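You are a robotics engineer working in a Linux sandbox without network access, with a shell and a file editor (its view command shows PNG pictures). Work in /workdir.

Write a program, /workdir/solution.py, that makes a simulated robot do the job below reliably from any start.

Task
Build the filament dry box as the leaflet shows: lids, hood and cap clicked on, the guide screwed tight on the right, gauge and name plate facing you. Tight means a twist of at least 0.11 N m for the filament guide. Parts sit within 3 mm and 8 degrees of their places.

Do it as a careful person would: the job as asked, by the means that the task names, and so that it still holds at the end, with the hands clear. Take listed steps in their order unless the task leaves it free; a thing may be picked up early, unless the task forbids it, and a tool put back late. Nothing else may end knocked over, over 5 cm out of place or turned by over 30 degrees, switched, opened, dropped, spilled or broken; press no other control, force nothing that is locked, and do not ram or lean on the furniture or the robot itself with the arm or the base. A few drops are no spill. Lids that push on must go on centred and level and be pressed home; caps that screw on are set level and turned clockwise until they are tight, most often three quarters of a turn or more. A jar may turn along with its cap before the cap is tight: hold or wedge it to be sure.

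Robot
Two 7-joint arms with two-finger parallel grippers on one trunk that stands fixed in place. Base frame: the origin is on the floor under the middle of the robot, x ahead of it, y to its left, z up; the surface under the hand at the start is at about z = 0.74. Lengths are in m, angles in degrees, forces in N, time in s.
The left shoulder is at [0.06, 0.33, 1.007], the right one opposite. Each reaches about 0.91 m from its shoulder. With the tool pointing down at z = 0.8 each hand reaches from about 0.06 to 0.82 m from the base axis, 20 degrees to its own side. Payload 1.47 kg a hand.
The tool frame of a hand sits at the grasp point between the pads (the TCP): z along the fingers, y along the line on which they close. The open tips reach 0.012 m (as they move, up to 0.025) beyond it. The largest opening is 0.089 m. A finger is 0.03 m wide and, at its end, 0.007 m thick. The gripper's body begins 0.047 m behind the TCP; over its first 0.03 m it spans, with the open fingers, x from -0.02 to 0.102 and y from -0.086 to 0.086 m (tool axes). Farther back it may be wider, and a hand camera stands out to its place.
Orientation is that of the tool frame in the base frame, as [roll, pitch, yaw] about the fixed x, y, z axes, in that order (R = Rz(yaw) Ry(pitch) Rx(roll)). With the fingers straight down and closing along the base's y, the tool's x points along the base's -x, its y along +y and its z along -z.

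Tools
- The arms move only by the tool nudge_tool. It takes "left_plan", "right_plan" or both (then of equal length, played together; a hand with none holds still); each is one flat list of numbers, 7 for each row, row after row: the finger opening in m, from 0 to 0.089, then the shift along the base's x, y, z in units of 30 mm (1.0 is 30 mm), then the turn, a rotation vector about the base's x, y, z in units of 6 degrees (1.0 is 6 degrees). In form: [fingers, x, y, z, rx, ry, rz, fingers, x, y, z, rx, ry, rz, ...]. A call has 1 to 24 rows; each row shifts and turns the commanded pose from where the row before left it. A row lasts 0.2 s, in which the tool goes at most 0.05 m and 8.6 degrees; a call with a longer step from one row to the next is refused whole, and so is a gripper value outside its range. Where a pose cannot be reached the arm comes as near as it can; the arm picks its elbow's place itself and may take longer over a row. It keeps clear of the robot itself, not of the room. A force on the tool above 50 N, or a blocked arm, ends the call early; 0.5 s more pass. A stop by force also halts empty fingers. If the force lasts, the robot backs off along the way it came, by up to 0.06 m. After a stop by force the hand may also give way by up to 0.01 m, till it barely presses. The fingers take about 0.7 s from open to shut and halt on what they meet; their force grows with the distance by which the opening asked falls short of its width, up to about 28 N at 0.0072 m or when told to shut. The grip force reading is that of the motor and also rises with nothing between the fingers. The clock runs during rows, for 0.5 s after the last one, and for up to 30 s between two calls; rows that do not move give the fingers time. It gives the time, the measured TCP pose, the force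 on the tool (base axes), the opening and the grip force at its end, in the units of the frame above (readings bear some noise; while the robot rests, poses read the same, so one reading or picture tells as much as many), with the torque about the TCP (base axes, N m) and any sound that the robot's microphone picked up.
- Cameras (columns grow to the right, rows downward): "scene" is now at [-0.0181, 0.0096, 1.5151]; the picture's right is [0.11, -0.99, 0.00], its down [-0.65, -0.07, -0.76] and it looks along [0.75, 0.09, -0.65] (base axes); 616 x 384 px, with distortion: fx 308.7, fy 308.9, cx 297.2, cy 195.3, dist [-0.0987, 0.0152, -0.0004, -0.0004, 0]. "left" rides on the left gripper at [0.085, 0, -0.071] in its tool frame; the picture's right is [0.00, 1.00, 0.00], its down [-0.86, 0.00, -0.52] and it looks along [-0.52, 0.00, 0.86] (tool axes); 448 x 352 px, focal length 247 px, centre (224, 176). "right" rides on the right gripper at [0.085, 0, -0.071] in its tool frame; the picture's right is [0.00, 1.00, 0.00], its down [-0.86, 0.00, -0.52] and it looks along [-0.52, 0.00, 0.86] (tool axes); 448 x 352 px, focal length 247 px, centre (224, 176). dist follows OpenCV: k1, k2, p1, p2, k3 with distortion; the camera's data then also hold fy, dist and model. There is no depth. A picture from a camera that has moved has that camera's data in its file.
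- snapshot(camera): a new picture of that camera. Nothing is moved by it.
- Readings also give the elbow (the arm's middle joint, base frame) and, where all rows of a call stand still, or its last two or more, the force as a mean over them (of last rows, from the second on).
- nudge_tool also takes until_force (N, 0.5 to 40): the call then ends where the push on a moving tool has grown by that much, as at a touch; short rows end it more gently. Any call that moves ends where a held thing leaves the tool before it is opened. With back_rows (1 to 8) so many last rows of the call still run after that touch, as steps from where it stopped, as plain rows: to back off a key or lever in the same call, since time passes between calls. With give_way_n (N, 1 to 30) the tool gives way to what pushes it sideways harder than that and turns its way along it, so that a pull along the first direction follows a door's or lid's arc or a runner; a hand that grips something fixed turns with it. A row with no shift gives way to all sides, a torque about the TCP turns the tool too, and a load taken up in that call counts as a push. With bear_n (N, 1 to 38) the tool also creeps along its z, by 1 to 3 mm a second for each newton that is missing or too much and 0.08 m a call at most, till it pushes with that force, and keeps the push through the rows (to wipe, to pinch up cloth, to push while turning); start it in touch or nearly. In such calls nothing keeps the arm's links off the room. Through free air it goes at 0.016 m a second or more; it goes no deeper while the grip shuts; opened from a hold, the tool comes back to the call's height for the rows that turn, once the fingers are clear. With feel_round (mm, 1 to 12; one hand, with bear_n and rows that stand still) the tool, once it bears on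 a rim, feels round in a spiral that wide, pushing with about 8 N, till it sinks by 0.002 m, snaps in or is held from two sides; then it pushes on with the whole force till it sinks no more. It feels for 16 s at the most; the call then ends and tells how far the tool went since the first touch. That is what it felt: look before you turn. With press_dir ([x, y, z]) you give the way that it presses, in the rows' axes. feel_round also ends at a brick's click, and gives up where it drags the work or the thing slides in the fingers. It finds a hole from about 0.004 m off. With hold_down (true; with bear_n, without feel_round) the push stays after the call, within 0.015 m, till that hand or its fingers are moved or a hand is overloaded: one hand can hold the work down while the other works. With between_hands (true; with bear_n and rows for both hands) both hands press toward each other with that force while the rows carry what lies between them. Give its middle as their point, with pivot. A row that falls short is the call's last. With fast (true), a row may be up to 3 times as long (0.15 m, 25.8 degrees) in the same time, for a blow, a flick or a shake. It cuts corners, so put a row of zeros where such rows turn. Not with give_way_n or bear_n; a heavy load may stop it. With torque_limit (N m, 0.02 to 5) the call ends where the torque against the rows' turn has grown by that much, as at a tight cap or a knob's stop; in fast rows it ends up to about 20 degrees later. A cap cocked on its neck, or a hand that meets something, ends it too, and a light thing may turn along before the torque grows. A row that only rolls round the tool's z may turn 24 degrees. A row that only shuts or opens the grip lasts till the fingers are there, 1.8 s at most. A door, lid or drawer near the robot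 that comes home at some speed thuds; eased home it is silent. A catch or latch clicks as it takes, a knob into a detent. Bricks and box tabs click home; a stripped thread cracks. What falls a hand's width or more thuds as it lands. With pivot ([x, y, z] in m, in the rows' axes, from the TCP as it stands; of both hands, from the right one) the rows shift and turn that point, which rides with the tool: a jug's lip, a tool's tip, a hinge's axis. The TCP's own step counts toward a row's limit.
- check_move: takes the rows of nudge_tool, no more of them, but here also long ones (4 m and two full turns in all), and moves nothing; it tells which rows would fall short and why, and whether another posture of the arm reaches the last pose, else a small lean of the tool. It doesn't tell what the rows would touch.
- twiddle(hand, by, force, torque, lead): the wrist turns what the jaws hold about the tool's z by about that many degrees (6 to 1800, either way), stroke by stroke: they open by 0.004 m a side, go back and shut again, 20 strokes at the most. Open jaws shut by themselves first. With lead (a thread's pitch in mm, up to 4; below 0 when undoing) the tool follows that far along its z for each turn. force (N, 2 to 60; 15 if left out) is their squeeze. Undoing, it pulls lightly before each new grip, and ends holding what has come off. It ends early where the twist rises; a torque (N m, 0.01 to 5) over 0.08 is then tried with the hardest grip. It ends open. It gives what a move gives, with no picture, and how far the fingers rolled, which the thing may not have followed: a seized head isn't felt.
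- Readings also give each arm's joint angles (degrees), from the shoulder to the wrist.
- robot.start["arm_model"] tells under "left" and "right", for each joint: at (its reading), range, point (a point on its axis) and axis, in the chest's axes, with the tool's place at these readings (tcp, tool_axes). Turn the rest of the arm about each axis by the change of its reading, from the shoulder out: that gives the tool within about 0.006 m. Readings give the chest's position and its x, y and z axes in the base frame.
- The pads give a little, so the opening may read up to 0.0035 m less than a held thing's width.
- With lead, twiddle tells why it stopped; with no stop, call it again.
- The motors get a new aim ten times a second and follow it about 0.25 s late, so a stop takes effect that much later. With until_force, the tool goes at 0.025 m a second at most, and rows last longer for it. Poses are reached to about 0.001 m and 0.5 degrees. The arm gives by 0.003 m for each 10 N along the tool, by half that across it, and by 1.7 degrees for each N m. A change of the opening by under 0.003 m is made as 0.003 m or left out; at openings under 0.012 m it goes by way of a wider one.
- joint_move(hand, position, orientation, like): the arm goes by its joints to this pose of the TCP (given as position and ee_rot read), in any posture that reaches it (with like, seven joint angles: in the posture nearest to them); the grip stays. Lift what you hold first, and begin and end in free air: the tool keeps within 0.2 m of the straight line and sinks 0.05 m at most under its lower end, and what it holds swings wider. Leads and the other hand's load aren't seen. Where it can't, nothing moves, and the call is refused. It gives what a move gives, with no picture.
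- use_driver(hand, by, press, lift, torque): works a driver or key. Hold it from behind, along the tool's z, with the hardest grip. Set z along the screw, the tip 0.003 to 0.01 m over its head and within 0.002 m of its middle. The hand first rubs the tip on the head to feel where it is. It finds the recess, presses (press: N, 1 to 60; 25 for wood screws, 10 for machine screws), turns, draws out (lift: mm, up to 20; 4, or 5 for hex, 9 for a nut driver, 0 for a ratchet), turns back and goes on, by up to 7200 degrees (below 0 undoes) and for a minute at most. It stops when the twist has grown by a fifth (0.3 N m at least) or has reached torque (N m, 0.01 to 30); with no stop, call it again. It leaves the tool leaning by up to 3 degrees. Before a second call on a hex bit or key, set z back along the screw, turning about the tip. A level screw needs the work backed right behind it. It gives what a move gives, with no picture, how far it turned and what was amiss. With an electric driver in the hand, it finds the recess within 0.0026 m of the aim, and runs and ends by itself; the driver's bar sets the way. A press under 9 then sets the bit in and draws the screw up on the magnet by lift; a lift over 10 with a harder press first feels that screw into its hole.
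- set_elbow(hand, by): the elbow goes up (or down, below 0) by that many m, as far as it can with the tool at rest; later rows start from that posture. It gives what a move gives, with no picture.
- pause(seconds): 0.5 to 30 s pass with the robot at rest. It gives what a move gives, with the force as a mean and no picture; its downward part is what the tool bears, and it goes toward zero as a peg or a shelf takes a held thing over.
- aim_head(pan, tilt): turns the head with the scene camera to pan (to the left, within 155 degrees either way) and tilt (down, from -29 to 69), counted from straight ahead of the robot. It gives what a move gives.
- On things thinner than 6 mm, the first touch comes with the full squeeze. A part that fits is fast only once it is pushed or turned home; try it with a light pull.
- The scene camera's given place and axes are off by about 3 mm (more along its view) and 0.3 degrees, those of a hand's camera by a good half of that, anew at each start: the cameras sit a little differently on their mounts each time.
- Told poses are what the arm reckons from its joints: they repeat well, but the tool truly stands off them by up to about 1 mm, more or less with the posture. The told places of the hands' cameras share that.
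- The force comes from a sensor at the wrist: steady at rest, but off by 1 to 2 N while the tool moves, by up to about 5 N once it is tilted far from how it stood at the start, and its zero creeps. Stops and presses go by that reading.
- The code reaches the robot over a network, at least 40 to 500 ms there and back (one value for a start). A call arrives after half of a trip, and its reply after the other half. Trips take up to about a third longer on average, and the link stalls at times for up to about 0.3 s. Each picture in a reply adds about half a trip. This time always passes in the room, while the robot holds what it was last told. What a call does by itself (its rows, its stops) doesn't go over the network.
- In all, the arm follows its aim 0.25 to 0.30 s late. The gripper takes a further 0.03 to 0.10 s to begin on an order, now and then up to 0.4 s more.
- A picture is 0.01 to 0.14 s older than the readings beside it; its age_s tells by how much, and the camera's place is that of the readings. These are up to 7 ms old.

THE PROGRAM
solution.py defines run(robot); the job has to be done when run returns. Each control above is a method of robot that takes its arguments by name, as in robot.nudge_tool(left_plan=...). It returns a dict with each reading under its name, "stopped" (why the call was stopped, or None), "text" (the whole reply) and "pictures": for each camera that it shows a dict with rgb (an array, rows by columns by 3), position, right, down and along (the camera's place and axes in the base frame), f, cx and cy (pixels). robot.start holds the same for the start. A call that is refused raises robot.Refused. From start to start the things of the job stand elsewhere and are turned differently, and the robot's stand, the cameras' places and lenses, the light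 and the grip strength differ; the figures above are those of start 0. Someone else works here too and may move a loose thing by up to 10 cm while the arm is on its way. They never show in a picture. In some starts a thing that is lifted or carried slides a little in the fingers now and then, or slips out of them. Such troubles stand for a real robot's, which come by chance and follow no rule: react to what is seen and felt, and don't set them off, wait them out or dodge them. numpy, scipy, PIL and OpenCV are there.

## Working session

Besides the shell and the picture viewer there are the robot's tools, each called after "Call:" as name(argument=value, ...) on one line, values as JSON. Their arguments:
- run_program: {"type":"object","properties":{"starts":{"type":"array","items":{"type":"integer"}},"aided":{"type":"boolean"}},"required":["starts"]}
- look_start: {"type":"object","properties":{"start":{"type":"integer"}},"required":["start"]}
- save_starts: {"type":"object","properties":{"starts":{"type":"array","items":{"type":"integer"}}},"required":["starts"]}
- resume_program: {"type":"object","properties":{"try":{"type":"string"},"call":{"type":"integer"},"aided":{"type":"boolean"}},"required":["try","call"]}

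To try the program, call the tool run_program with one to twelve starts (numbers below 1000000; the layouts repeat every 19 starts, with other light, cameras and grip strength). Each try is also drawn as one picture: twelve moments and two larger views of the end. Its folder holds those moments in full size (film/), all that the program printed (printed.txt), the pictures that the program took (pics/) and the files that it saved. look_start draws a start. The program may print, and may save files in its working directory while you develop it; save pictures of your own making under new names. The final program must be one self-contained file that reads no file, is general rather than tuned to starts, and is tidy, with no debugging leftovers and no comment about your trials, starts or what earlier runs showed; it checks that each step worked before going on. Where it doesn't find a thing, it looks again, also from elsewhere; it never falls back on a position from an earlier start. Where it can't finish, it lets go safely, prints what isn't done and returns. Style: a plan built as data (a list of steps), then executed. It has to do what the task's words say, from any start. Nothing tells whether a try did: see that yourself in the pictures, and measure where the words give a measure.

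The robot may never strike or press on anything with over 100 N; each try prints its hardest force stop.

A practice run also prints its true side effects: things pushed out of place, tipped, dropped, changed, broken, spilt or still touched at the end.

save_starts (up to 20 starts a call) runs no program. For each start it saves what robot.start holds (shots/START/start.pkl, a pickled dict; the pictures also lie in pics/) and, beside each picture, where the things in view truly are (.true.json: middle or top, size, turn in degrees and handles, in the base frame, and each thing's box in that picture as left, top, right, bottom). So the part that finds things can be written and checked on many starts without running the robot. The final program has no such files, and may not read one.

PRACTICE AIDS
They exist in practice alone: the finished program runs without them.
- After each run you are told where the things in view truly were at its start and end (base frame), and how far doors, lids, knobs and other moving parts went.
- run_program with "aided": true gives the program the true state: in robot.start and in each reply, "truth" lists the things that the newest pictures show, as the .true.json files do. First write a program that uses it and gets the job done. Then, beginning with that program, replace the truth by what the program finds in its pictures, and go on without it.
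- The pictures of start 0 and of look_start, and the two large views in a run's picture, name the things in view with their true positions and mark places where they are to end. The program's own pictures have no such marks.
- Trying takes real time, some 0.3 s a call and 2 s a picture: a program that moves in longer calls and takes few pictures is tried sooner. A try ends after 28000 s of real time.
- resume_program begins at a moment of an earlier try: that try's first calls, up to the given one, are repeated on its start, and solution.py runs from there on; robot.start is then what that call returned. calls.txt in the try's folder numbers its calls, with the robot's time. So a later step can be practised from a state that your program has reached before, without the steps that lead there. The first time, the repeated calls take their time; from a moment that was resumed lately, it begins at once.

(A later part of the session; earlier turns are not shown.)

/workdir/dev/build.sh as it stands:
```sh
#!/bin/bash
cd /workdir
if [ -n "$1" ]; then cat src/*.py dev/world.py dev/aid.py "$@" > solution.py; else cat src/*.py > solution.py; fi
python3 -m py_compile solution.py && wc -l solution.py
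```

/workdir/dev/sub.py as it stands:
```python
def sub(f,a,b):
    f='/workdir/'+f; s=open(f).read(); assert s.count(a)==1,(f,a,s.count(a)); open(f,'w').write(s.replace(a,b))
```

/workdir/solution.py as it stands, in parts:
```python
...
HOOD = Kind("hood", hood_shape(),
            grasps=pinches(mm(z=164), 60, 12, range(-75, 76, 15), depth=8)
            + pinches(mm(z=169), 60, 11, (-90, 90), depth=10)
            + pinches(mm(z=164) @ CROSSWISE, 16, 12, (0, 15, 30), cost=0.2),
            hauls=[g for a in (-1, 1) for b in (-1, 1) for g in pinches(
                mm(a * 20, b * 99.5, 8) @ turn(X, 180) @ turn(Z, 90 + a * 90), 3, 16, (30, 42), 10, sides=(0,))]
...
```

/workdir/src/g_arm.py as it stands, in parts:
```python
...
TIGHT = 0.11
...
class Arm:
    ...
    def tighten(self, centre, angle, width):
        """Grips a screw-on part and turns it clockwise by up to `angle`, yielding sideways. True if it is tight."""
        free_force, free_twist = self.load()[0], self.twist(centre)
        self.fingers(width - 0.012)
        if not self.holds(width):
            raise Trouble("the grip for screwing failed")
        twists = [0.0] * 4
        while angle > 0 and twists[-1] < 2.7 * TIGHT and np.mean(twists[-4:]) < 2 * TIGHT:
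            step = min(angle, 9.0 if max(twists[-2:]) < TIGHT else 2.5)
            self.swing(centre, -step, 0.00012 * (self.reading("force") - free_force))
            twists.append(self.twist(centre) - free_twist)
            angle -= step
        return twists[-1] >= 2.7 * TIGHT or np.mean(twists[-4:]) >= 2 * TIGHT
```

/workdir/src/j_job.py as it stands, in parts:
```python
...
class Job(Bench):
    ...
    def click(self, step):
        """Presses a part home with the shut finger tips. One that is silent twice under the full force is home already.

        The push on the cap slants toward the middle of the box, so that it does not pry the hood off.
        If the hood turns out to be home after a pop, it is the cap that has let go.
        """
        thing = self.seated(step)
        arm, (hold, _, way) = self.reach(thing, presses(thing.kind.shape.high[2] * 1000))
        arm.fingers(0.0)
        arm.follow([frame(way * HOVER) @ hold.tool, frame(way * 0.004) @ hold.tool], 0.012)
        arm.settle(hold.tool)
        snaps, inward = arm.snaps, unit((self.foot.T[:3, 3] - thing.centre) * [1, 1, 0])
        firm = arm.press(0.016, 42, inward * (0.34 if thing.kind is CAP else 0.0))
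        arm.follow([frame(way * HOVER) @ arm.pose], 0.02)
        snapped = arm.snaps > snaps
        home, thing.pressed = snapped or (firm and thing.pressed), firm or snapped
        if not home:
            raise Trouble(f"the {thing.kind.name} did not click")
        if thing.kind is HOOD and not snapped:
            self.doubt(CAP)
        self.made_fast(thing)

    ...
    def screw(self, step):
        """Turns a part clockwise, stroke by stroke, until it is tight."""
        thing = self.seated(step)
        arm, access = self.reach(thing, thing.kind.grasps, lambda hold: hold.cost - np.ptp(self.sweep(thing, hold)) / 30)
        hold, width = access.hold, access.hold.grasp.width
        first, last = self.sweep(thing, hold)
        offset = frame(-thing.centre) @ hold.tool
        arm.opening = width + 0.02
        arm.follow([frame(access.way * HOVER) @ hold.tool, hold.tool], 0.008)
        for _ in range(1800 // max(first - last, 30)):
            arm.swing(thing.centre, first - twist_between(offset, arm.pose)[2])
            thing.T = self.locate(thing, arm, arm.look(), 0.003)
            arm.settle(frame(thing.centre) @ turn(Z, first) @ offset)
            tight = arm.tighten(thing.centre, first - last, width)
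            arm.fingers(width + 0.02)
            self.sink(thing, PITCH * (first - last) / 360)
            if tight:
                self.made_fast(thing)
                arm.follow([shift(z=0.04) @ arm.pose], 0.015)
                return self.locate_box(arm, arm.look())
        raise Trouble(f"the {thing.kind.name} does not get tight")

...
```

View /workdir/runs/043_start152/film.png

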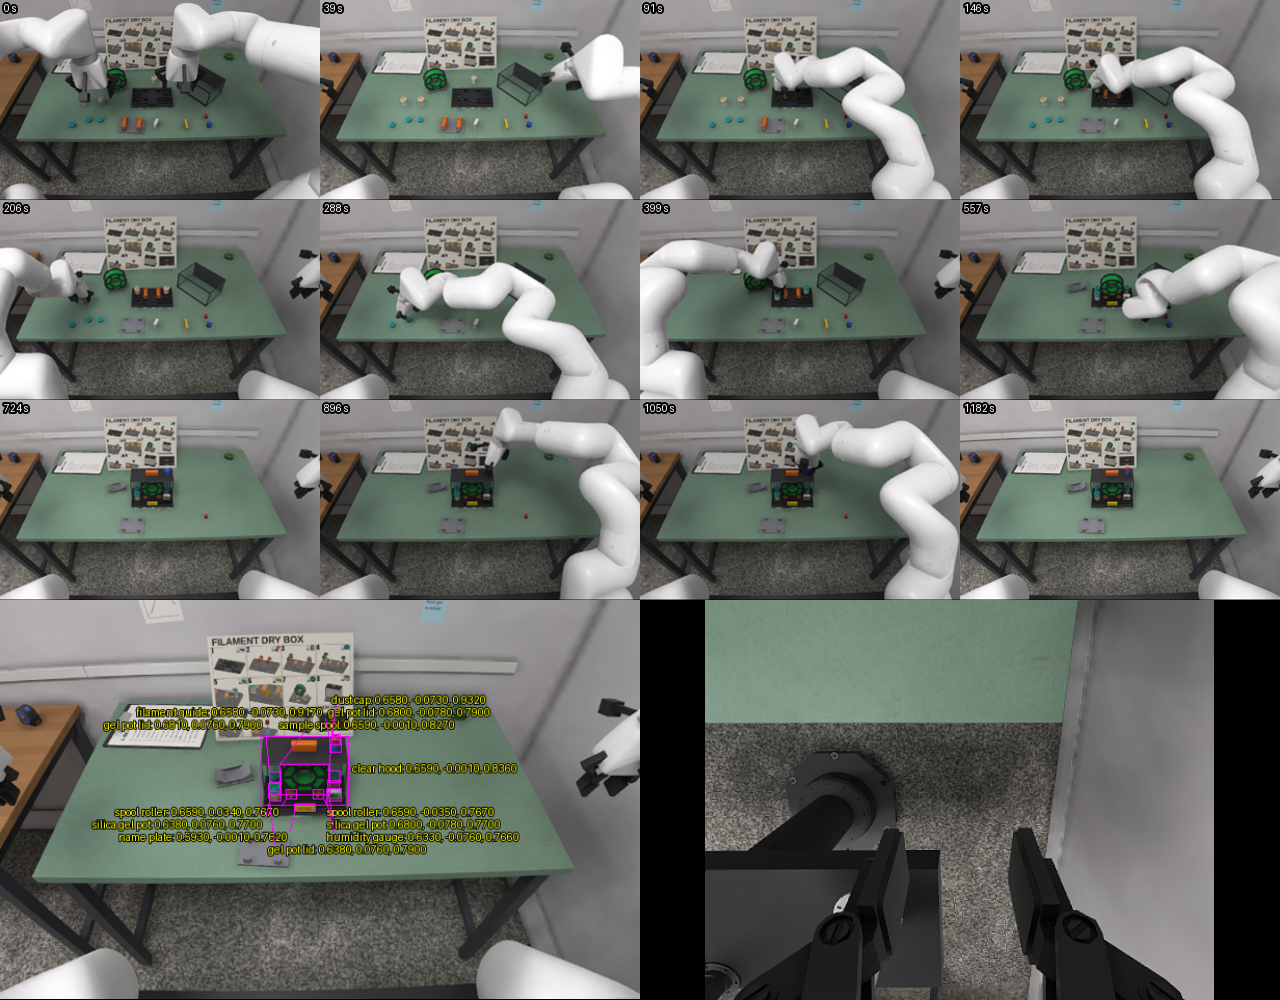

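```bash
cd /workdir && cat > /tmp/e7.py <<'EOF'
exec(open('/workdir/dev/sub.py').read())
sub('src/g_arm.py','''        """Grips a screw-on part and turns it clockwise by up to `angle`, yielding sideways. True if it is tight."""''',
'''        """Grips a screw-on part and turns it clockwise by up to `angle`, yielding sideways.

        Gives the twist it has reached if the part is tight, else None.
        """''')
sub('src/g_arm.py','''        while angle > 0 and twists[-1] < 2.7 * TIGHT and np.mean(twists[-4:]) < 2 * TIGHT:
''','''        while angle > 0:
''')
sub('src/g_arm.py','''            angle -= step
        return twists[-1] >= 2.7 * TIGHT or np.mean(twists[-4:]) >= 2 * TIGHT
''','''            if twists[-1] >= 2.7 * TIGHT or np.mean(twists[-4:]) >= 2 * TIGHT:
                return twists[-1]
            angle -= step
        return None
''')
sub('src/j_job.py','''            tight = arm.tighten(thing.centre, first - last, width)''','''            twist = arm.tighten(thing.centre, first - last, width)''')
sub('src/j_job.py','''            if tight:
''','''            if twist is not None:
                print(f"the {thing.kind.name} is tight at {twist:.2f} N m")
''')
sub('src/j_job.py','''        if thing.kind is HOOD and not snapped:
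''','''        print(f"the {thing.kind.name} {'clicked' if snapped else 'is home already'}")
        if thing.kind is HOOD and not snapped:
''')
EOF
python3 /tmp/e7.py && dev/build.sh && cp solution.py dev/clean_v2.py && diff dev/clean_v1.py dev/clean_v2.py; python3 - <<'EOF'
import numpy as np
exec(open('/workdir/solution.py').read())
class A(Arm):
    def __init__(s,seq): s.seq=list(seq); s.t=0.0; s.n=0
    def load(s): return np.zeros(3),np.zeros(3)
    def twist(s,c): return s.t
    def fingers(s,o): pass
    def holds(s,w): return True
    def reading(s,n): return np.zeros(3)
    def swing(s,*a): s.t=s.seq[min(s.n,len(s.seq)-1)]; s.n+=1
for seq in ([0.02],[0.02,0.05,0.15,0.25,0.31],[0.23]):
    a=A(seq); print(a.tighten(np.zeros(3),90,0.026),a.n)
EOF
```

```text
2073 solution.py
1424c1424,1427
<         """Grips a screw-on part and turns it clockwise by up to `angle`, yielding sideways. True if it is tight."""
---
>         """Grips a screw-on part and turns it clockwise by up to `angle`, yielding sideways.
> 
>         Gives the twist it has reached if the part is tight, else None.
>         """
1430c1433
<         while angle > 0 and twists[-1] < 2.7 * TIGHT and np.mean(twists[-4:]) < 2 * TIGHT:
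---
>         while angle > 0:
1433a1437,1438
>             if twists[-1] >= 2.7 * TIGHT or np.mean(twists[-4:]) >= 2 * TIGHT:
>                 return twists[-1]
1435c1440
<         return twists[-1] >= 2.7 * TIGHT or np.mean(twists[-4:]) >= 2 * TIGHT
---
>         return None
1946a1952
>         print(f"the {thing.kind.name} {'clicked' if snapped else 'is home already'}")
1977c1983
<             tight = arm.tighten(thing.centre, first - last, width)
---
>             twist = arm.tighten(thing.centre, first - last, width)
1980c1986,1987
<             if tight:
---
>             if twist is not None:
>                 print(f"the {thing.kind.name} is tight at {twist:.2f} N m")
None 10
0.31 5
0.23 4
```

Call:
run_program(starts=[154,155,156,157,158,159,160,161,162,163,164,165])

```text
start 154: the program ran to its end; ended at 1590 s after 729 calls; force stops 0; side effects: none; picture: runs/044_start154/film.png
truly, at the start (base frame, m): spool roller middle [0.568, 0.117, 0.763], turned -111.0 degrees; spool roller middle [0.542, 0.052, 0.763], turned -111.0 degrees; silica gel pot middle [0.659, -0.101, 0.76], turned 151.0 degrees; silica gel pot middle [0.623, 0.506, 0.76], turned 158.0 degrees; silica gel pot middle [0.714, 0.365, 0.76], turned -105.0 degrees; humidity gauge middle [0.59, -0.031, 0.756], turned 99.0 degrees; name plate middle [0.477, -0.073, 0.752], turned 125.0 degrees; sample spool middle [0.843, 0.17, 0.806], turned -55.0 degrees; gel pot lid middle [0.685, 0.23, 0.745], turned 136.0 degrees; gel pot lid middle [0.617, 0.289, 0.745], turned -41.0 degrees; gel pot lid middle [0.539, 0.265, 0.745], turned 110.0 degrees; clear hood middle [0.677, -0.268, 0.789], turned -64.0 degrees; filament guide middle [0.514, -0.26, 0.755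], turned 11.0 degrees; dust cap middle [0.516, -0.33, 0.748], turned 35.0 degrees; roller holder middle [0.555, 0.085, 0.751], turned -111.0 degrees
truly, at the end (base frame, m): spool roller middle [0.714, 0.043, 0.767], turned -89.0 degrees; spool roller middle [0.715, -0.026, 0.767], turned -89.0 degrees; silica gel pot middle [0.692, 0.085, 0.77], turned 138.0 degrees; silica gel pot middle [0.738, -0.069, 0.77], turned -134.0 degrees; humidity gauge middle [0.69, -0.067, 0.766], turned -90.0 degrees; name plate middle [0.649, 0.008, 0.762], turned -89.0 degrees; sample spool middle [0.715, 0.008, 0.827], turned -89.0 degrees; gel pot lid middle [0.736, 0.086, 0.79], turned -176.0 degrees; gel pot lid middle [0.738, -0.069, 0.79], turned -99.0 degrees; gel pot lid middle [0.692, 0.085, 0.79], turned 96.0 degrees; clear hood middle [0.715, 0.008, 0.836], turned -89.0 degrees; filament guide middle [0.716, -0.064, 0.917], turned 41.0 degrees; dust cap middle [0.716, -0.064, 0.932], turned 67.0 degrees
the pot slipped out; looking again
the lid clicked
the lid clicked
the lid clicked
the hood is not where it was; looking again
the hood clicked
the guide is tight at 0.30 N m
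the cap clicked

start 155: the program ran to its end; ended at 1280 s after 716 calls; force stops 0; side effects: none; picture: runs/044_start155/film.png
truly, at the start (base frame, m): spool roller middle [0.619, 0.083, 0.763], turned -96.0 degrees; spool roller middle [0.612, 0.013, 0.763], turned -96.0 degrees; silica gel pot middle [0.693, 0.389, 0.76], turned 37.0 degrees; silica gel pot middle [0.571, 0.264, 0.76], turned 90.0 degrees; silica gel pot middle [0.914, 0.306, 0.76], turned -177.0 degrees; humidity gauge middle [0.726, -0.1, 0.756], turned -1.0 degrees; name plate middle [0.549, -0.077, 0.752], turned -45.0 degrees; sample spool middle [0.741, 0.252, 0.806], turned -111.0 degrees; gel pot lid middle [0.6, 0.197, 0.745], turned 40.0 degrees; gel pot lid middle [0.655, 0.287, 0.745], turned 107.0 degrees; gel pot lid middle [0.601, 0.353, 0.745], turned -141.0 degrees; clear hood middle [0.762, -0.288, 0.789], turned -21.0 degrees; filament guide middle [0.603, -0.152, 0.755], turned -41.0 degrees; dust cap middle [0.559, -0.221, 0.748], turned 19.0 degrees; roller holder middle [0.615, 0.049, 0.751], turned -96.0 degrees; dry box foot middle [0.75, 0.05, 0.756], turned -90.0 degrees
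truly, at the end (base frame, m): silica gel pot middle [0.737, 0.124, 0.77], turned 36.0 degrees; silica gel pot middle [0.778, -0.031, 0.77], turned 59.0 degrees; humidity gauge middle [0.73, -0.028, 0.766], turned -91.0 degrees; name plate middle [0.692, 0.048, 0.762], turned -91.0 degrees; sample spool middle [0.758, 0.047, 0.827], turned 89.0 degrees; gel pot lid middle [0.781, 0.123, 0.79], turned 38.0 degrees; gel pot lid middle [0.778, -0.031, 0.79], turned 45.0 degrees; gel pot lid middle [0.737, 0.124, 0.79], turned -157.0 degrees; clear hood middle [0.757, 0.047, 0.836], turned -91.0 degrees; filament guide middle [0.756, -0.025, 0.917], turned -27.0 degrees; dust cap middle [0.756, -0.025, 0.932], turned 34.0 degrees
the lid clicked
the lid clicked
the lid clicked
the spool does not go into its place; looking again
the hood clicked
the guide is tight at 0.40 N m
the cap clicked

start 156: the program ran to its end; ended at 1260 s after 734 calls; force stops 0; side effects: none; picture: runs/044_start156/film.png
truly, at the start (base frame, m): spool roller middle [0.578, 0.064, 0.763], turned -85.0 degrees; spool roller middle [0.584, -0.006, 0.763], turned -85.0 degrees; silica gel pot middle [0.538, 0.418, 0.76], turned -99.0 degrees; silica gel pot middle [0.619, 0.221, 0.76], turned 151.0 degrees; silica gel pot middle [0.67, 0.41, 0.76], turned -34.0 degrees; humidity gauge middle [0.556, -0.156, 0.756], turned 151.0 degrees; name plate middle [0.623, -0.271, 0.752], turned -41.0 degrees; sample spool middle [0.851, 0.268, 0.806], turned -109.0 degrees; gel pot lid middle [0.76, 0.199, 0.745], turned -100.0 degrees; gel pot lid middle [0.671, 0.279, 0.745], turned 127.0 degrees; gel pot lid middle [0.739, 0.288, 0.745], turned 52.0 degrees;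 clear hood middle [0.781, -0.295, 0.789], turned -110.0 degrees; filament guide middle [0.587, -0.34, 0.755], turned 93.0 degrees; dust cap middle [0.6, -0.206, 0.748], turned -142.0 degrees; roller holder middle [0.581, 0.029, 0.751], turned -85.0 degrees
truly, at the end (base frame, m): silica gel pot middle [0.737, 0.125, 0.77], turned -131.0 degrees; silica gel pot middle [0.779, -0.029, 0.77], turned -95.0 degrees; humidity gauge middle [0.732, -0.027, 0.766], turned -91.0 degrees; name plate middle [0.693, 0.049, 0.762], turned -91.0 degrees; sample spool middle [0.759, 0.048, 0.827], turned -91.0 degrees; gel pot lid middle [0.781, 0.124, 0.79], turned -101.0 degrees; gel pot lid middle [0.737, 0.125, 0.79], turned 110.0 degrees; gel pot lid middle [0.779, -0.029, 0.79], turned 22.0 degrees; clear hood middle [0.758, 0.048, 0.836], turned -91.0 degrees; filament guide middle [0.757, -0.024, 0.917], turned 143.0 degrees; dust cap middle [0.757, -0.024, 0.932], turned -110.0 degrees
the lid clicked
the lid clicked
the lid clicked
the hood clicked
the right arm was stopped in row 9 (right hand): the held thing left the tool; the commanded pose is now the measured one; looking again
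the guide is tight at 0.33 N m
the left arm was stopped in row 16 (left hand): the held thing left the tool; the commanded pose is now the measured one; looking again
the cap clicked

start 157: the program ran to its end; ended at 1238 s after 638 calls; force stops 0; side effects: none; picture: runs/044_start157/film.png
truly, at the start (base frame, m): spool roller middle [0.521, 0.168, 0.763], turned -108.0 degrees; spool roller middle [0.499, 0.101, 0.763], turned -108.0 degrees; silica gel pot middle [0.444, -0.058, 0.76], turned 143.0 degrees; silica gel pot middle [0.527, 0.412, 0.76], turned -72.0 degrees; silica gel pot middle [0.429, 0.324, 0.76], turned -158.0 degrees; humidity gauge middle [0.519, -0.044, 0.756], turned -174.0 degrees; name plate middle [0.581, -0.044, 0.752], turned 29.0 degrees; sample spool middle [0.798, 0.209, 0.806], turned -123.0 degrees; gel pot lid middle [0.58, 0.287, 0.745], turned -78.0 degrees; gel pot lid middle [0.493, 0.312, 0.745], turned 70.0 degrees; gel pot lid middle [0.495, 0.491, 0.745], turned -166.0 degrees; clear hood middle [0.638, -0.167, 0.789], turned -175.0 degrees; filament guide middle [0.47, -0.227, 0.755], turned -47.0 degrees; dust cap middle [0.707, -0.303, 0.748], turned -19.0 degrees; roller holder middle [0.51, 0.135, 0.751], turned -108.0 degrees; dry box foot middle [0.65, 0.1, 0.756], turned -90.0 degrees
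truly, at the end (base frame, m): spool roller middle [0.659, 0.134, 0.767], turned -90.0 degrees; spool roller middle [0.66, 0.065, 0.767], turned -90.0 degrees; silica gel pot middle [0.681, 0.022, 0.77], turned 159.0 degrees; silica gel pot middle [0.638, 0.177, 0.77], turned -170.0 degrees; humidity gauge middle [0.633, 0.025, 0.766], turned -90.0 degrees; name plate middle [0.594, 0.1, 0.762], turned -90.0 degrees; sample spool middle [0.659, 0.1, 0.828], turned -90.0 degrees; gel pot lid middle [0.681, 0.177, 0.79], turned -94.0 degrees; gel pot lid middle [0.681, 0.022, 0.79], turned 40.0 degrees; gel pot lid middle [0.638, 0.177, 0.79], turned 164.0 degrees; clear hood middle [0.659, 0.1, 0.836], turned -90.0 degrees; filament guide middle [0.659, 0.028, 0.917], turned -35.0 degrees; dust cap middle [0.659, 0.028, 0.932], turned 11.0 degrees
the lid clicked
the lid clicked
the lid clicked
the hood clicked
the guide is tight at 0.41 N m
the cap clicked

start 158: the program ran to its end; ended at 1191 s after 678 calls; force stops 0; side effects: none; picture: runs/044_start158/film.png
truly, at the start (base frame, m): spool roller middle [0.489, 0.007, 0.763], turned -96.0 degrees; spool roller middle [0.481, -0.063, 0.763], turned -96.0 degrees; silica gel pot middle [0.552, 0.265, 0.76], turned -161.0 degrees; silica gel pot middle [0.831, 0.059, 0.76], turned 22.0 degrees; silica gel pot middle [0.574, 0.11, 0.76], turned -20.0 degrees; humidity gauge middle [0.464, -0.171, 0.756], turned -168.0 degrees; name plate middle [0.51, -0.134, 0.752], turned 171.0 degrees; sample spool middle [0.662, 0.2, 0.806], turned -87.0 degrees; gel pot lid middle [0.517, 0.091, 0.745], turned 104.0 degrees; gel pot lid middle [0.579, 0.198, 0.745], turned -173.0 degrees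; gel pot lid middle [0.486, 0.296, 0.745], turned -152.0 degrees; clear hood middle [0.729, -0.308, 0.789], turned 159.0 degrees; filament guide middle [0.537, -0.191, 0.755], turned 107.0 degrees; dust cap middle [0.535, -0.274, 0.748], turned 13.0 degrees; spool holder middle [0.662, 0.2, 0.753], turned -87.0 degrees; roller holder middle [0.485, -0.028, 0.751], turned -96.0 degrees
truly, at the end (base frame, m): silica gel pot middle [0.637, 0.025, 0.77], turned 152.0 degrees; silica gel pot middle [0.677, -0.13, 0.77], turned 4.0 degrees; humidity gauge middle [0.629, -0.127, 0.766], turned -92.0 degrees; name plate middle [0.592, -0.051, 0.762], turned -92.0 degrees; sample spool middle [0.657, -0.053, 0.827], turned -92.0 degrees; gel pot lid middle [0.681, 0.024, 0.79], turned 87.0 degrees; gel pot lid middle [0.677, -0.13, 0.79], turned 125.0 degrees; gel pot lid middle [0.637, 0.025, 0.79], turned 163.0 degrees; clear hood middle [0.657, -0.053, 0.836], turned -92.0 degrees; filament guide middle [0.655, -0.125, 0.917], turned 120.0 degrees; dust cap middle [0.655, -0.125, 0.932], turned 27.0 degrees
the lid clicked
the lid clicked
the lid is not where it was; looking again
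the lid clicked
the hood clicked
the guide is tight at 0.34 N m
the cap clicked

start 159: the program ran to its end; ended at 1304 s after 635 calls; force stops 0; side effects: none; picture: runs/044_start159/film.png
truly, at the start (base frame, m): spool roller middle [0.484, 0.143, 0.763], turned -91.0 degrees; spool roller middle [0.482, 0.073, 0.763], turned -91.0 degrees; silica gel pot middle [0.776, 0.271, 0.76], turned -129.0 degrees; silica gel pot middle [0.509, 0.223, 0.76], turned 172.0 degrees; silica gel pot middle [0.441, 0.284, 0.76], turned -94.0 degrees; humidity gauge middle [0.554, 0.06, 0.756], turned -104.0 degrees; name plate middle [0.572, -0.11, 0.752], turned 125.0 degrees; sample spool middle [0.695, 0.346, 0.806], turned -109.0 degrees; gel pot lid middle [0.613, 0.31, 0.745], turned -98.0 degrees; gel pot lid middle [0.601, 0.377, 0.745], turned -140.0 degrees; gel pot lid middle [0.593, 0.492, 0.745], turned -4.0 degrees; clear hood middle [0.706, -0.146, 0.789], turned -94.0 degrees; filament guide middle [0.571, -0.046, 0.755], turned 104.0 degrees; dust cap middle [0.518, -0.127, 0.748], turned -39.0 degrees; spool holder middle [0.695, 0.346, 0.753], turned -109.0 degrees; roller holder middle [0.483, 0.109, 0.751], turned -91.0 degrees
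truly, at the end (base frame, m): spool roller middle [0.659, 0.134, 0.767], turned -91.0 degrees; spool roller middle [0.659, 0.065, 0.767], turned -91.0 degrees; silica gel pot middle [0.681, 0.022, 0.77], turned 125.0 degrees; silica gel pot middle [0.637, 0.177, 0.77], turned -109.0 degrees; humidity gauge middle [0.633, 0.024, 0.766], turned -90.0 degrees; name plate middle [0.594, 0.1, 0.762], turned -90.0 degrees; sample spool middle [0.659, 0.1, 0.827], turned -91.0 degrees; gel pot lid middle [0.682, 0.177, 0.79], turned -114.0 degrees; gel pot lid middle [0.681, 0.022, 0.79], turned 156.0 degrees; gel pot lid middle [0.637, 0.177, 0.79], turned -34.0 degrees; clear hood middle [0.659, 0.099, 0.836], turned -90.0 degrees; filament guide middle [0.659, 0.027, 0.917], turned 103.0 degrees; dust cap middle [0.659, 0.027, 0.932], turned -24.0 degrees
the lid clicked
the lid clicked
the lid clicked
the hood clicked
the guide is tight at 0.31 N m
the cap clicked

start 160: the program ran to its end; ended at 1252 s after 692 calls; force stops 0; side effects: none; picture: runs/044_start160/film.png
truly, at the start (base frame, m): spool roller middle [0.487, 0.139, 0.763], turned -83.0 degrees; spool roller middle [0.495, 0.07, 0.763], turned -83.0 degrees; silica gel pot middle [0.609, 0.344, 0.76], turned 105.0 degrees; silica gel pot middle [0.501, 0.409, 0.76], turned -175.0 degrees; humidity gauge middle [0.443, -0.008, 0.756], turned 153.0 degrees; name plate middle [0.471, -0.06, 0.752], turned 138.0 degrees; sample spool middle [0.685, 0.348, 0.806], turned -89.0 degrees; gel pot lid middle [0.5, 0.278, 0.745], turned -33.0 degrees; gel pot lid middle [0.556, 0.363, 0.745], turned -169.0 degrees; gel pot lid middle [0.6, 0.484, 0.745], turned 34.0 degrees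; clear hood middle [0.71, -0.179, 0.789], turned 180.0 degrees; filament guide middle [0.493, -0.119, 0.755], turned -67.0 degrees; dust cap middle [0.519, -0.206, 0.748], turned -107.0 degrees; roller holder middle [0.491, 0.105, 0.751], turned -83.0 degrees; dry box foot middle [0.65, 0.1, 0.756], turned -90.0 degrees; spool holder middle [0.685, 0.348, 0.753], turned -89.0 degrees
truly, at the end (base frame, m): spool roller middle [0.66, 0.132, 0.767], turned -91.0 degrees; spool roller middle [0.658, 0.064, 0.767], turned -91.0 degrees; silica gel pot middle [0.679, 0.021, 0.77], turned 140.0 degrees; silica gel pot middle [0.638, 0.175, 0.77], turned 106.0 degrees; humidity gauge middle [0.631, 0.023, 0.766], turned -90.0 degrees; name plate middle [0.593, 0.099, 0.762], turned -91.0 degrees; sample spool middle [0.659, 0.098, 0.827], turned -91.0 degrees; gel pot lid middle [0.681, 0.175, 0.79], turned -48.0 degrees; gel pot lid middle [0.679, 0.021, 0.79], turned 161.0 degrees; gel pot lid middle [0.638, 0.175, 0.79], turned -27.0 degrees; clear hood middle [0.659, 0.098, 0.836], turned -91.0 degrees; filament guide middle [0.658, 0.026, 0.917], turned -53.0 degrees; dust cap middle [0.658, 0.026, 0.932], turned -93.0 degrees
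the pot is not where it was; looking again
the lid clicked
the lid clicked
the lid clicked
the hood clicked
the guide is tight at 0.31 N m
the cap clicked

start 161: the program ran to its end; ended at 1555 s after 808 calls; force stops 0; side effects: none; picture: runs/044_start161/film.png
truly, at the start (base frame, m): spool roller middle [0.486, 0.006, 0.763], turned -87.0 degrees; spool roller middle [0.49, -0.064, 0.763], turned -87.0 degrees; silica gel pot middle [0.6, -0.127, 0.76], turned 174.0 degrees; silica gel pot middle [0.537, 0.157, 0.76], turned -5.0 degrees; humidity gauge middle [0.497, -0.126, 0.756], turned 38.0 degrees; name plate middle [0.558, -0.196, 0.752], turned -10.0 degrees; sample spool middle [0.657, 0.248, 0.806], turned -89.0 degrees; gel pot lid middle [0.471, 0.175, 0.745], turned -141.0 degrees; gel pot lid middle [0.547, 0.308, 0.745], turned 88.0 degrees; gel pot lid middle [0.598, 0.469, 0.745], turned -71.0 degrees; clear hood middle [0.73, -0.185, 0.789], turned 92.0 degrees; filament guide middle [0.559, -0.277, 0.755], turned -101.0 degrees; dust cap middle [0.66, -0.346, 0.748], turned -36.0 degrees; roller holder middle [0.488, -0.029, 0.751], turned -87.0 degrees; spool holder middle [0.657, 0.248, 0.753], turned -89.0 degrees; dry box foot middle [0.65, 0.05, 0.756], turned -90.0 degrees
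truly, at the end (base frame, m): spool roller middle [0.659, 0.084, 0.767], turned -90.0 degrees; spool roller middle [0.659, 0.015, 0.767], turned -90.0 degrees; silica gel pot middle [0.68, -0.027, 0.77], turned 173.0 degrees; silica gel pot middle [0.638, 0.126, 0.77], turned 102.0 degrees; humidity gauge middle [0.632, -0.026, 0.766], turned -91.0 degrees; name plate middle [0.593, 0.05, 0.762], turned -90.0 degrees; sample spool middle [0.658, 0.049, 0.827], turned -90.0 degrees; gel pot lid middle [0.682, 0.126, 0.79], turned -157.0 degrees; gel pot lid middle [0.68, -0.027, 0.79], turned 57.0 degrees; gel pot lid middle [0.638, 0.126, 0.79], turned -131.0 degrees; clear hood middle [0.659, 0.049, 0.836], turned -90.0 degrees; filament guide middle [0.659, -0.023, 0.917], turned -86.0 degrees; dust cap middle [0.659, -0.023, 0.932], turned -5.0 degrees
the left arm was stopped in row 9 (left hand): the held thing left the tool; the commanded pose is now the measured one; looking again
the pot is not where it was; looking again
the lid clicked
the lid clicked
the lid clicked
the hood clicked
the guide is tight at 0.34 N m
the cap clicked

start 162: the program ran to its end; ended at 1275 s after 689 calls; force stops 0; side effects: none; picture: runs/044_start162/film.png
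truly, at the start (base frame, m): spool roller middle [0.557, 0.01, 0.763], turned -84.0 degrees; spool roller middle [0.565, -0.06, 0.763], turned -84.0 degrees; silica gel pot middle [0.626, 0.396, 0.76], turned 157.0 degrees; silica gel pot middle [0.521, 0.2, 0.76], turned 170.0 degrees; silica gel pot middle [0.755, 0.176, 0.76], turned -165.0 degrees; humidity gauge middle [0.601, -0.175, 0.756], turned -96.0 degrees; name plate middle [0.523, -0.204, 0.752], turned -16.0 degrees; sample spool middle [0.839, 0.154, 0.806], turned -103.0 degrees; gel pot lid middle [0.53, 0.141, 0.745], turned -122.0 degrees; gel pot lid middle [0.722, 0.278, 0.745], turned -122.0 degrees; gel pot lid middle [0.56, 0.353, 0.745], turned -86.0 degrees; clear hood middle [0.771, -0.325, 0.789], turned 140.0 degrees; filament guide middle [0.594, -0.282, 0.755], turned -1.0 degrees; dust cap middle [0.572, -0.391, 0.748], turned 100.0 degrees; roller holder middle [0.561, -0.024, 0.751], turned -84.0 degrees; dry box foot middle [0.7, 0.0, 0.756], turned -90.0 degrees
truly, at the end (base frame, m): spool roller middle [0.71, 0.032, 0.767], turned -90.0 degrees; spool roller middle [0.71, -0.036, 0.767], turned -90.0 degrees; silica gel pot middle [0.688, 0.075, 0.77], turned 127.0 degrees; silica gel pot middle [0.731, -0.079, 0.77], turned 134.0 degrees; silica gel pot middle [0.732, 0.075, 0.77], turned -167.0 degrees; humidity gauge middle [0.683, -0.077, 0.766], turned -90.0 degrees; name plate middle [0.644, -0.002, 0.762], turned -91.0 degrees; sample spool middle [0.71, -0.002, 0.827], turned -90.0 degrees; gel pot lid middle [0.731, -0.079, 0.79], turned -153.0 degrees; gel pot lid middle [0.732, 0.075, 0.79], turned -138.0 degrees; gel pot lid middle [0.688, 0.075, 0.79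], turned -102.0 degrees; clear hood middle [0.71, -0.002, 0.836], turned -91.0 degrees; filament guide middle [0.709, -0.074, 0.917], turned 13.0 degrees; dust cap middle [0.709, -0.074, 0.932], turned 115.0 degrees
the pot is not where it was; looking again
the lid clicked
the lid clicked
the lid clicked
the hood clicked
the guide is tight at 0.31 N m
the cap clicked

start 163: the program ran to its end; ended at 1346 s after 641 calls; force stops 0; side effects: none; picture: runs/044_start163/film.png
truly, at the start (base frame, m): spool roller middle [0.547, 0.027, 0.763], turned -100.0 degrees; spool roller middle [0.535, -0.042, 0.763], turned -100.0 degrees; silica gel pot middle [0.586, 0.25, 0.76], turned 18.0 degrees; silica gel pot middle [0.552, 0.193, 0.76], turned -69.0 degrees; silica gel pot middle [0.665, 0.259, 0.76], turned -65.0 degrees; humidity gauge middle [0.57, -0.182, 0.756], turned 30.0 degrees; name plate middle [0.528, -0.232, 0.752], turned 162.0 degrees; sample spool middle [0.77, 0.253, 0.806], turned -98.0 degrees; gel pot lid middle [0.636, 0.158, 0.745], turned -88.0 degrees; gel pot lid middle [0.505, 0.128, 0.745], turned -55.0 degrees; gel pot lid middle [0.532, 0.333, 0.745], turned 48.0 degrees; clear hood middle [0.765, -0.328, 0.789], turned 56.0 degrees; filament guide middle [0.551, -0.284, 0.755], turned 41.0 degrees; dust cap middle [0.504, -0.428, 0.748], turned 111.0 degrees; roller holder middle [0.541, -0.007, 0.751], turned -100.0 degrees; dry box foot middle [0.7, 0.0, 0.756], turned -90.0 degrees
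truly, at the end (base frame, m): spool roller middle [0.709, 0.031, 0.767], turned -91.0 degrees; spool roller middle [0.708, -0.038, 0.767], turned -91.0 degrees; silica gel pot middle [0.687, 0.075, 0.77], turned 16.0 degrees; silica gel pot middle [0.728, -0.081, 0.77], turned -101.0 degrees; humidity gauge middle [0.681, -0.078, 0.766], turned -92.0 degrees; name plate middle [0.642, -0.001, 0.762], turned -91.0 degrees; sample spool middle [0.709, -0.003, 0.827], turned -91.0 degrees; gel pot lid middle [0.731, 0.074, 0.79], turned -92.0 degrees; gel pot lid middle [0.728, -0.081, 0.79], turned -90.0 degrees; gel pot lid middle [0.687, 0.075, 0.79], turned 32.0 degrees; clear hood middle [0.708, -0.003, 0.836], turned -91.0 degrees; filament guide middle [0.706, -0.075, 0.917], turned 54.0 degrees; dust cap middle [0.706, -0.075, 0.932], turned 66.0 degrees
the lid clicked
the lid clicked
the lid clicked
the hood clicked
the guide is tight at 0.38 N m
the cap clicked

start 164: the program ran to its end; ended at 1446 s after 800 calls; force stops 0; side effects: none; picture: runs/044_start164/film.png
truly, at the start (base frame, m): spool roller middle [0.53, -0.013, 0.763], turned -92.0 degrees; spool roller middle [0.527, -0.083, 0.763], turned -92.0 degrees; silica gel pot middle [0.808, 0.049, 0.76], turned -114.0 degrees; silica gel pot middle [0.796, 0.207, 0.76], turned 97.0 degrees; silica gel pot middle [0.599, 0.247, 0.76], turned 123.0 degrees; humidity gauge middle [0.513, -0.197, 0.756], turned 137.0 degrees; name plate middle [0.546, -0.149, 0.752], turned 166.0 degrees; sample spool middle [0.673, 0.138, 0.806], turned -128.0 degrees; gel pot lid middle [0.548, 0.112, 0.745], turned 148.0 degrees; gel pot lid middle [0.542, 0.223, 0.745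], turned -86.0 degrees; gel pot lid middle [0.501, 0.301, 0.745], turned 160.0 degrees; clear hood middle [0.731, -0.271, 0.789], turned -2.0 degrees; filament guide middle [0.585, -0.381, 0.755], turned -44.0 degrees; dust cap middle [0.606, -0.441, 0.748], turned 34.0 degrees; roller holder middle [0.528, -0.047, 0.751], turned -92.0 degrees; spool holder middle [0.673, 0.138, 0.753], turned -128.0 degrees
truly, at the end (base frame, m): spool roller middle [0.707, -0.018, 0.767], turned -92.0 degrees; spool roller middle [0.706, -0.087, 0.767], turned -92.0 degrees; silica gel pot middle [0.727, -0.13, 0.77], turned 96.0 degrees; silica gel pot middle [0.687, 0.025, 0.77], turned 107.0 degrees; humidity gauge middle [0.679, -0.126, 0.766], turned -92.0 degrees; name plate middle [0.641, -0.05, 0.762], turned -92.0 degrees; sample spool middle [0.707, -0.052, 0.827], turned -92.0 degrees; gel pot lid middle [0.731, 0.024, 0.79], turned 132.0 degrees; gel pot lid middle [0.727, -0.13, 0.79], turned -87.0 degrees; gel pot lid middle [0.687, 0.025, 0.79], turned 128.0 degrees; clear hood middle [0.707, -0.052, 0.836], turned -92.0 degrees; filament guide middle [0.705, -0.124, 0.917], turned -31.0 degrees; dust cap middle [0.705, -0.124, 0.932], turned 63.0 degrees
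the lid clicked
the lid is not where it was; looking again
the lid clicked
the lid clicked
the gauge does not go into its place; looking again
the hood clicked
the guide is tight at 0.35 N m
the cap clicked

start 165: the program ran to its end; ended at 1007 s after 615 calls; force stops 0; side effects: none; picture: runs/044_start165/film.png
truly, at the start (base frame, m): spool roller middle [0.557, 0.082, 0.763], turned -104.0 degrees; spool roller middle [0.539, 0.015, 0.763], turned -104.0 degrees; silica gel pot middle [0.626, 0.201, 0.76], turned 71.0 degrees; silica gel pot middle [0.505, 0.374, 0.76], turned 88.0 degrees; silica gel pot middle [0.715, 0.422, 0.76], turned -69.0 degrees; humidity gauge middle [0.626, -0.156, 0.756], turned -80.0 degrees; name plate middle [0.568, -0.123, 0.752], turned -171.0 degrees; sample spool middle [0.676, 0.311, 0.806], turned -97.0 degrees; gel pot lid middle [0.513, 0.195, 0.745], turned 102.0 degrees; gel pot lid middle [0.564, 0.177, 0.745], turned 1.0 degrees; gel pot lid middle [0.594, 0.397, 0.745], turned 100.0 degrees; clear hood middle [0.767, -0.233, 0.789], turned 0.0 degrees; filament guide middle [0.552, -0.187, 0.755], turned 117.0 degrees; dust cap middle [0.674, -0.372, 0.748], turned -69.0 degrees; roller holder middle [0.548, 0.049, 0.751], turned -104.0 degrees; spool holder middle [0.676, 0.311, 0.753], turned -97.0 degrees
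truly, at the end (base frame, m): spool roller middle [0.709, 0.084, 0.767], turned -90.0 degrees; spool roller middle [0.708, 0.015, 0.767], turned -90.0 degrees; silica gel pot middle [0.687, 0.126, 0.77], turned 74.0 degrees; silica gel pot middle [0.73, -0.028, 0.77], turned -69.0 degrees; humidity gauge middle [0.683, -0.025, 0.766], turned -90.0 degrees; name plate middle [0.643, 0.049, 0.762], turned -90.0 degrees; sample spool middle [0.708, 0.049, 0.827], turned -90.0 degrees; gel pot lid middle [0.73, -0.028, 0.79], turned 86.0 degrees; gel pot lid middle [0.731, 0.126, 0.79], turned 0.0 degrees; gel pot lid middle [0.687, 0.126, 0.79], turned 84.0 degrees; clear hood middle [0.709, 0.049, 0.836], turned -90.0 degrees; filament guide middle [0.708, -0.023, 0.917], turned 133.0 degrees; dust cap middle [0.708, -0.023, 0.932], turned -39.0 degrees
the lid clicked
the lid clicked
the lid clicked
the hood clicked
the guide is tight at 0.30 N m
the cap clicked
```

```bash
cd /workdir && cmp solution.py dev/clean_v2.py && echo same && python3 - <<'EOF'
import cv2,glob,numpy as np
ims=[]
for r in sorted(glob.glob('runs/044_start*')):
    f=sorted(glob.glob(r+'/film/*.png'))[-1]; im=cv2.imread(f); h,w=im.shape[:2]
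    im=im[int(h*0.12):int(h*0.70),int(w*0.08):int(w*0.92)]; im=cv2.resize(im,(520,int(520*im.shape[0]/im.shape[1])),interpolation=cv2.INTER_CUBIC)
    cv2.putText(im,r[-3:],(4,18),0,0.6,(0,255,255),2); ims.append(im)
print(h,w)
cv2.imwrite('/tmp/ends.png',np.vstack([np.hstack(ims[i:i+3]) for i in range(0,12,3)]))
EOF
ls runs/044_start155/pics | wc -l; ls runs/044_start155/pics | head -4
```

```text
same
400 640
238
000_left.json
000_left.png
000_right.json
000_right.png
```

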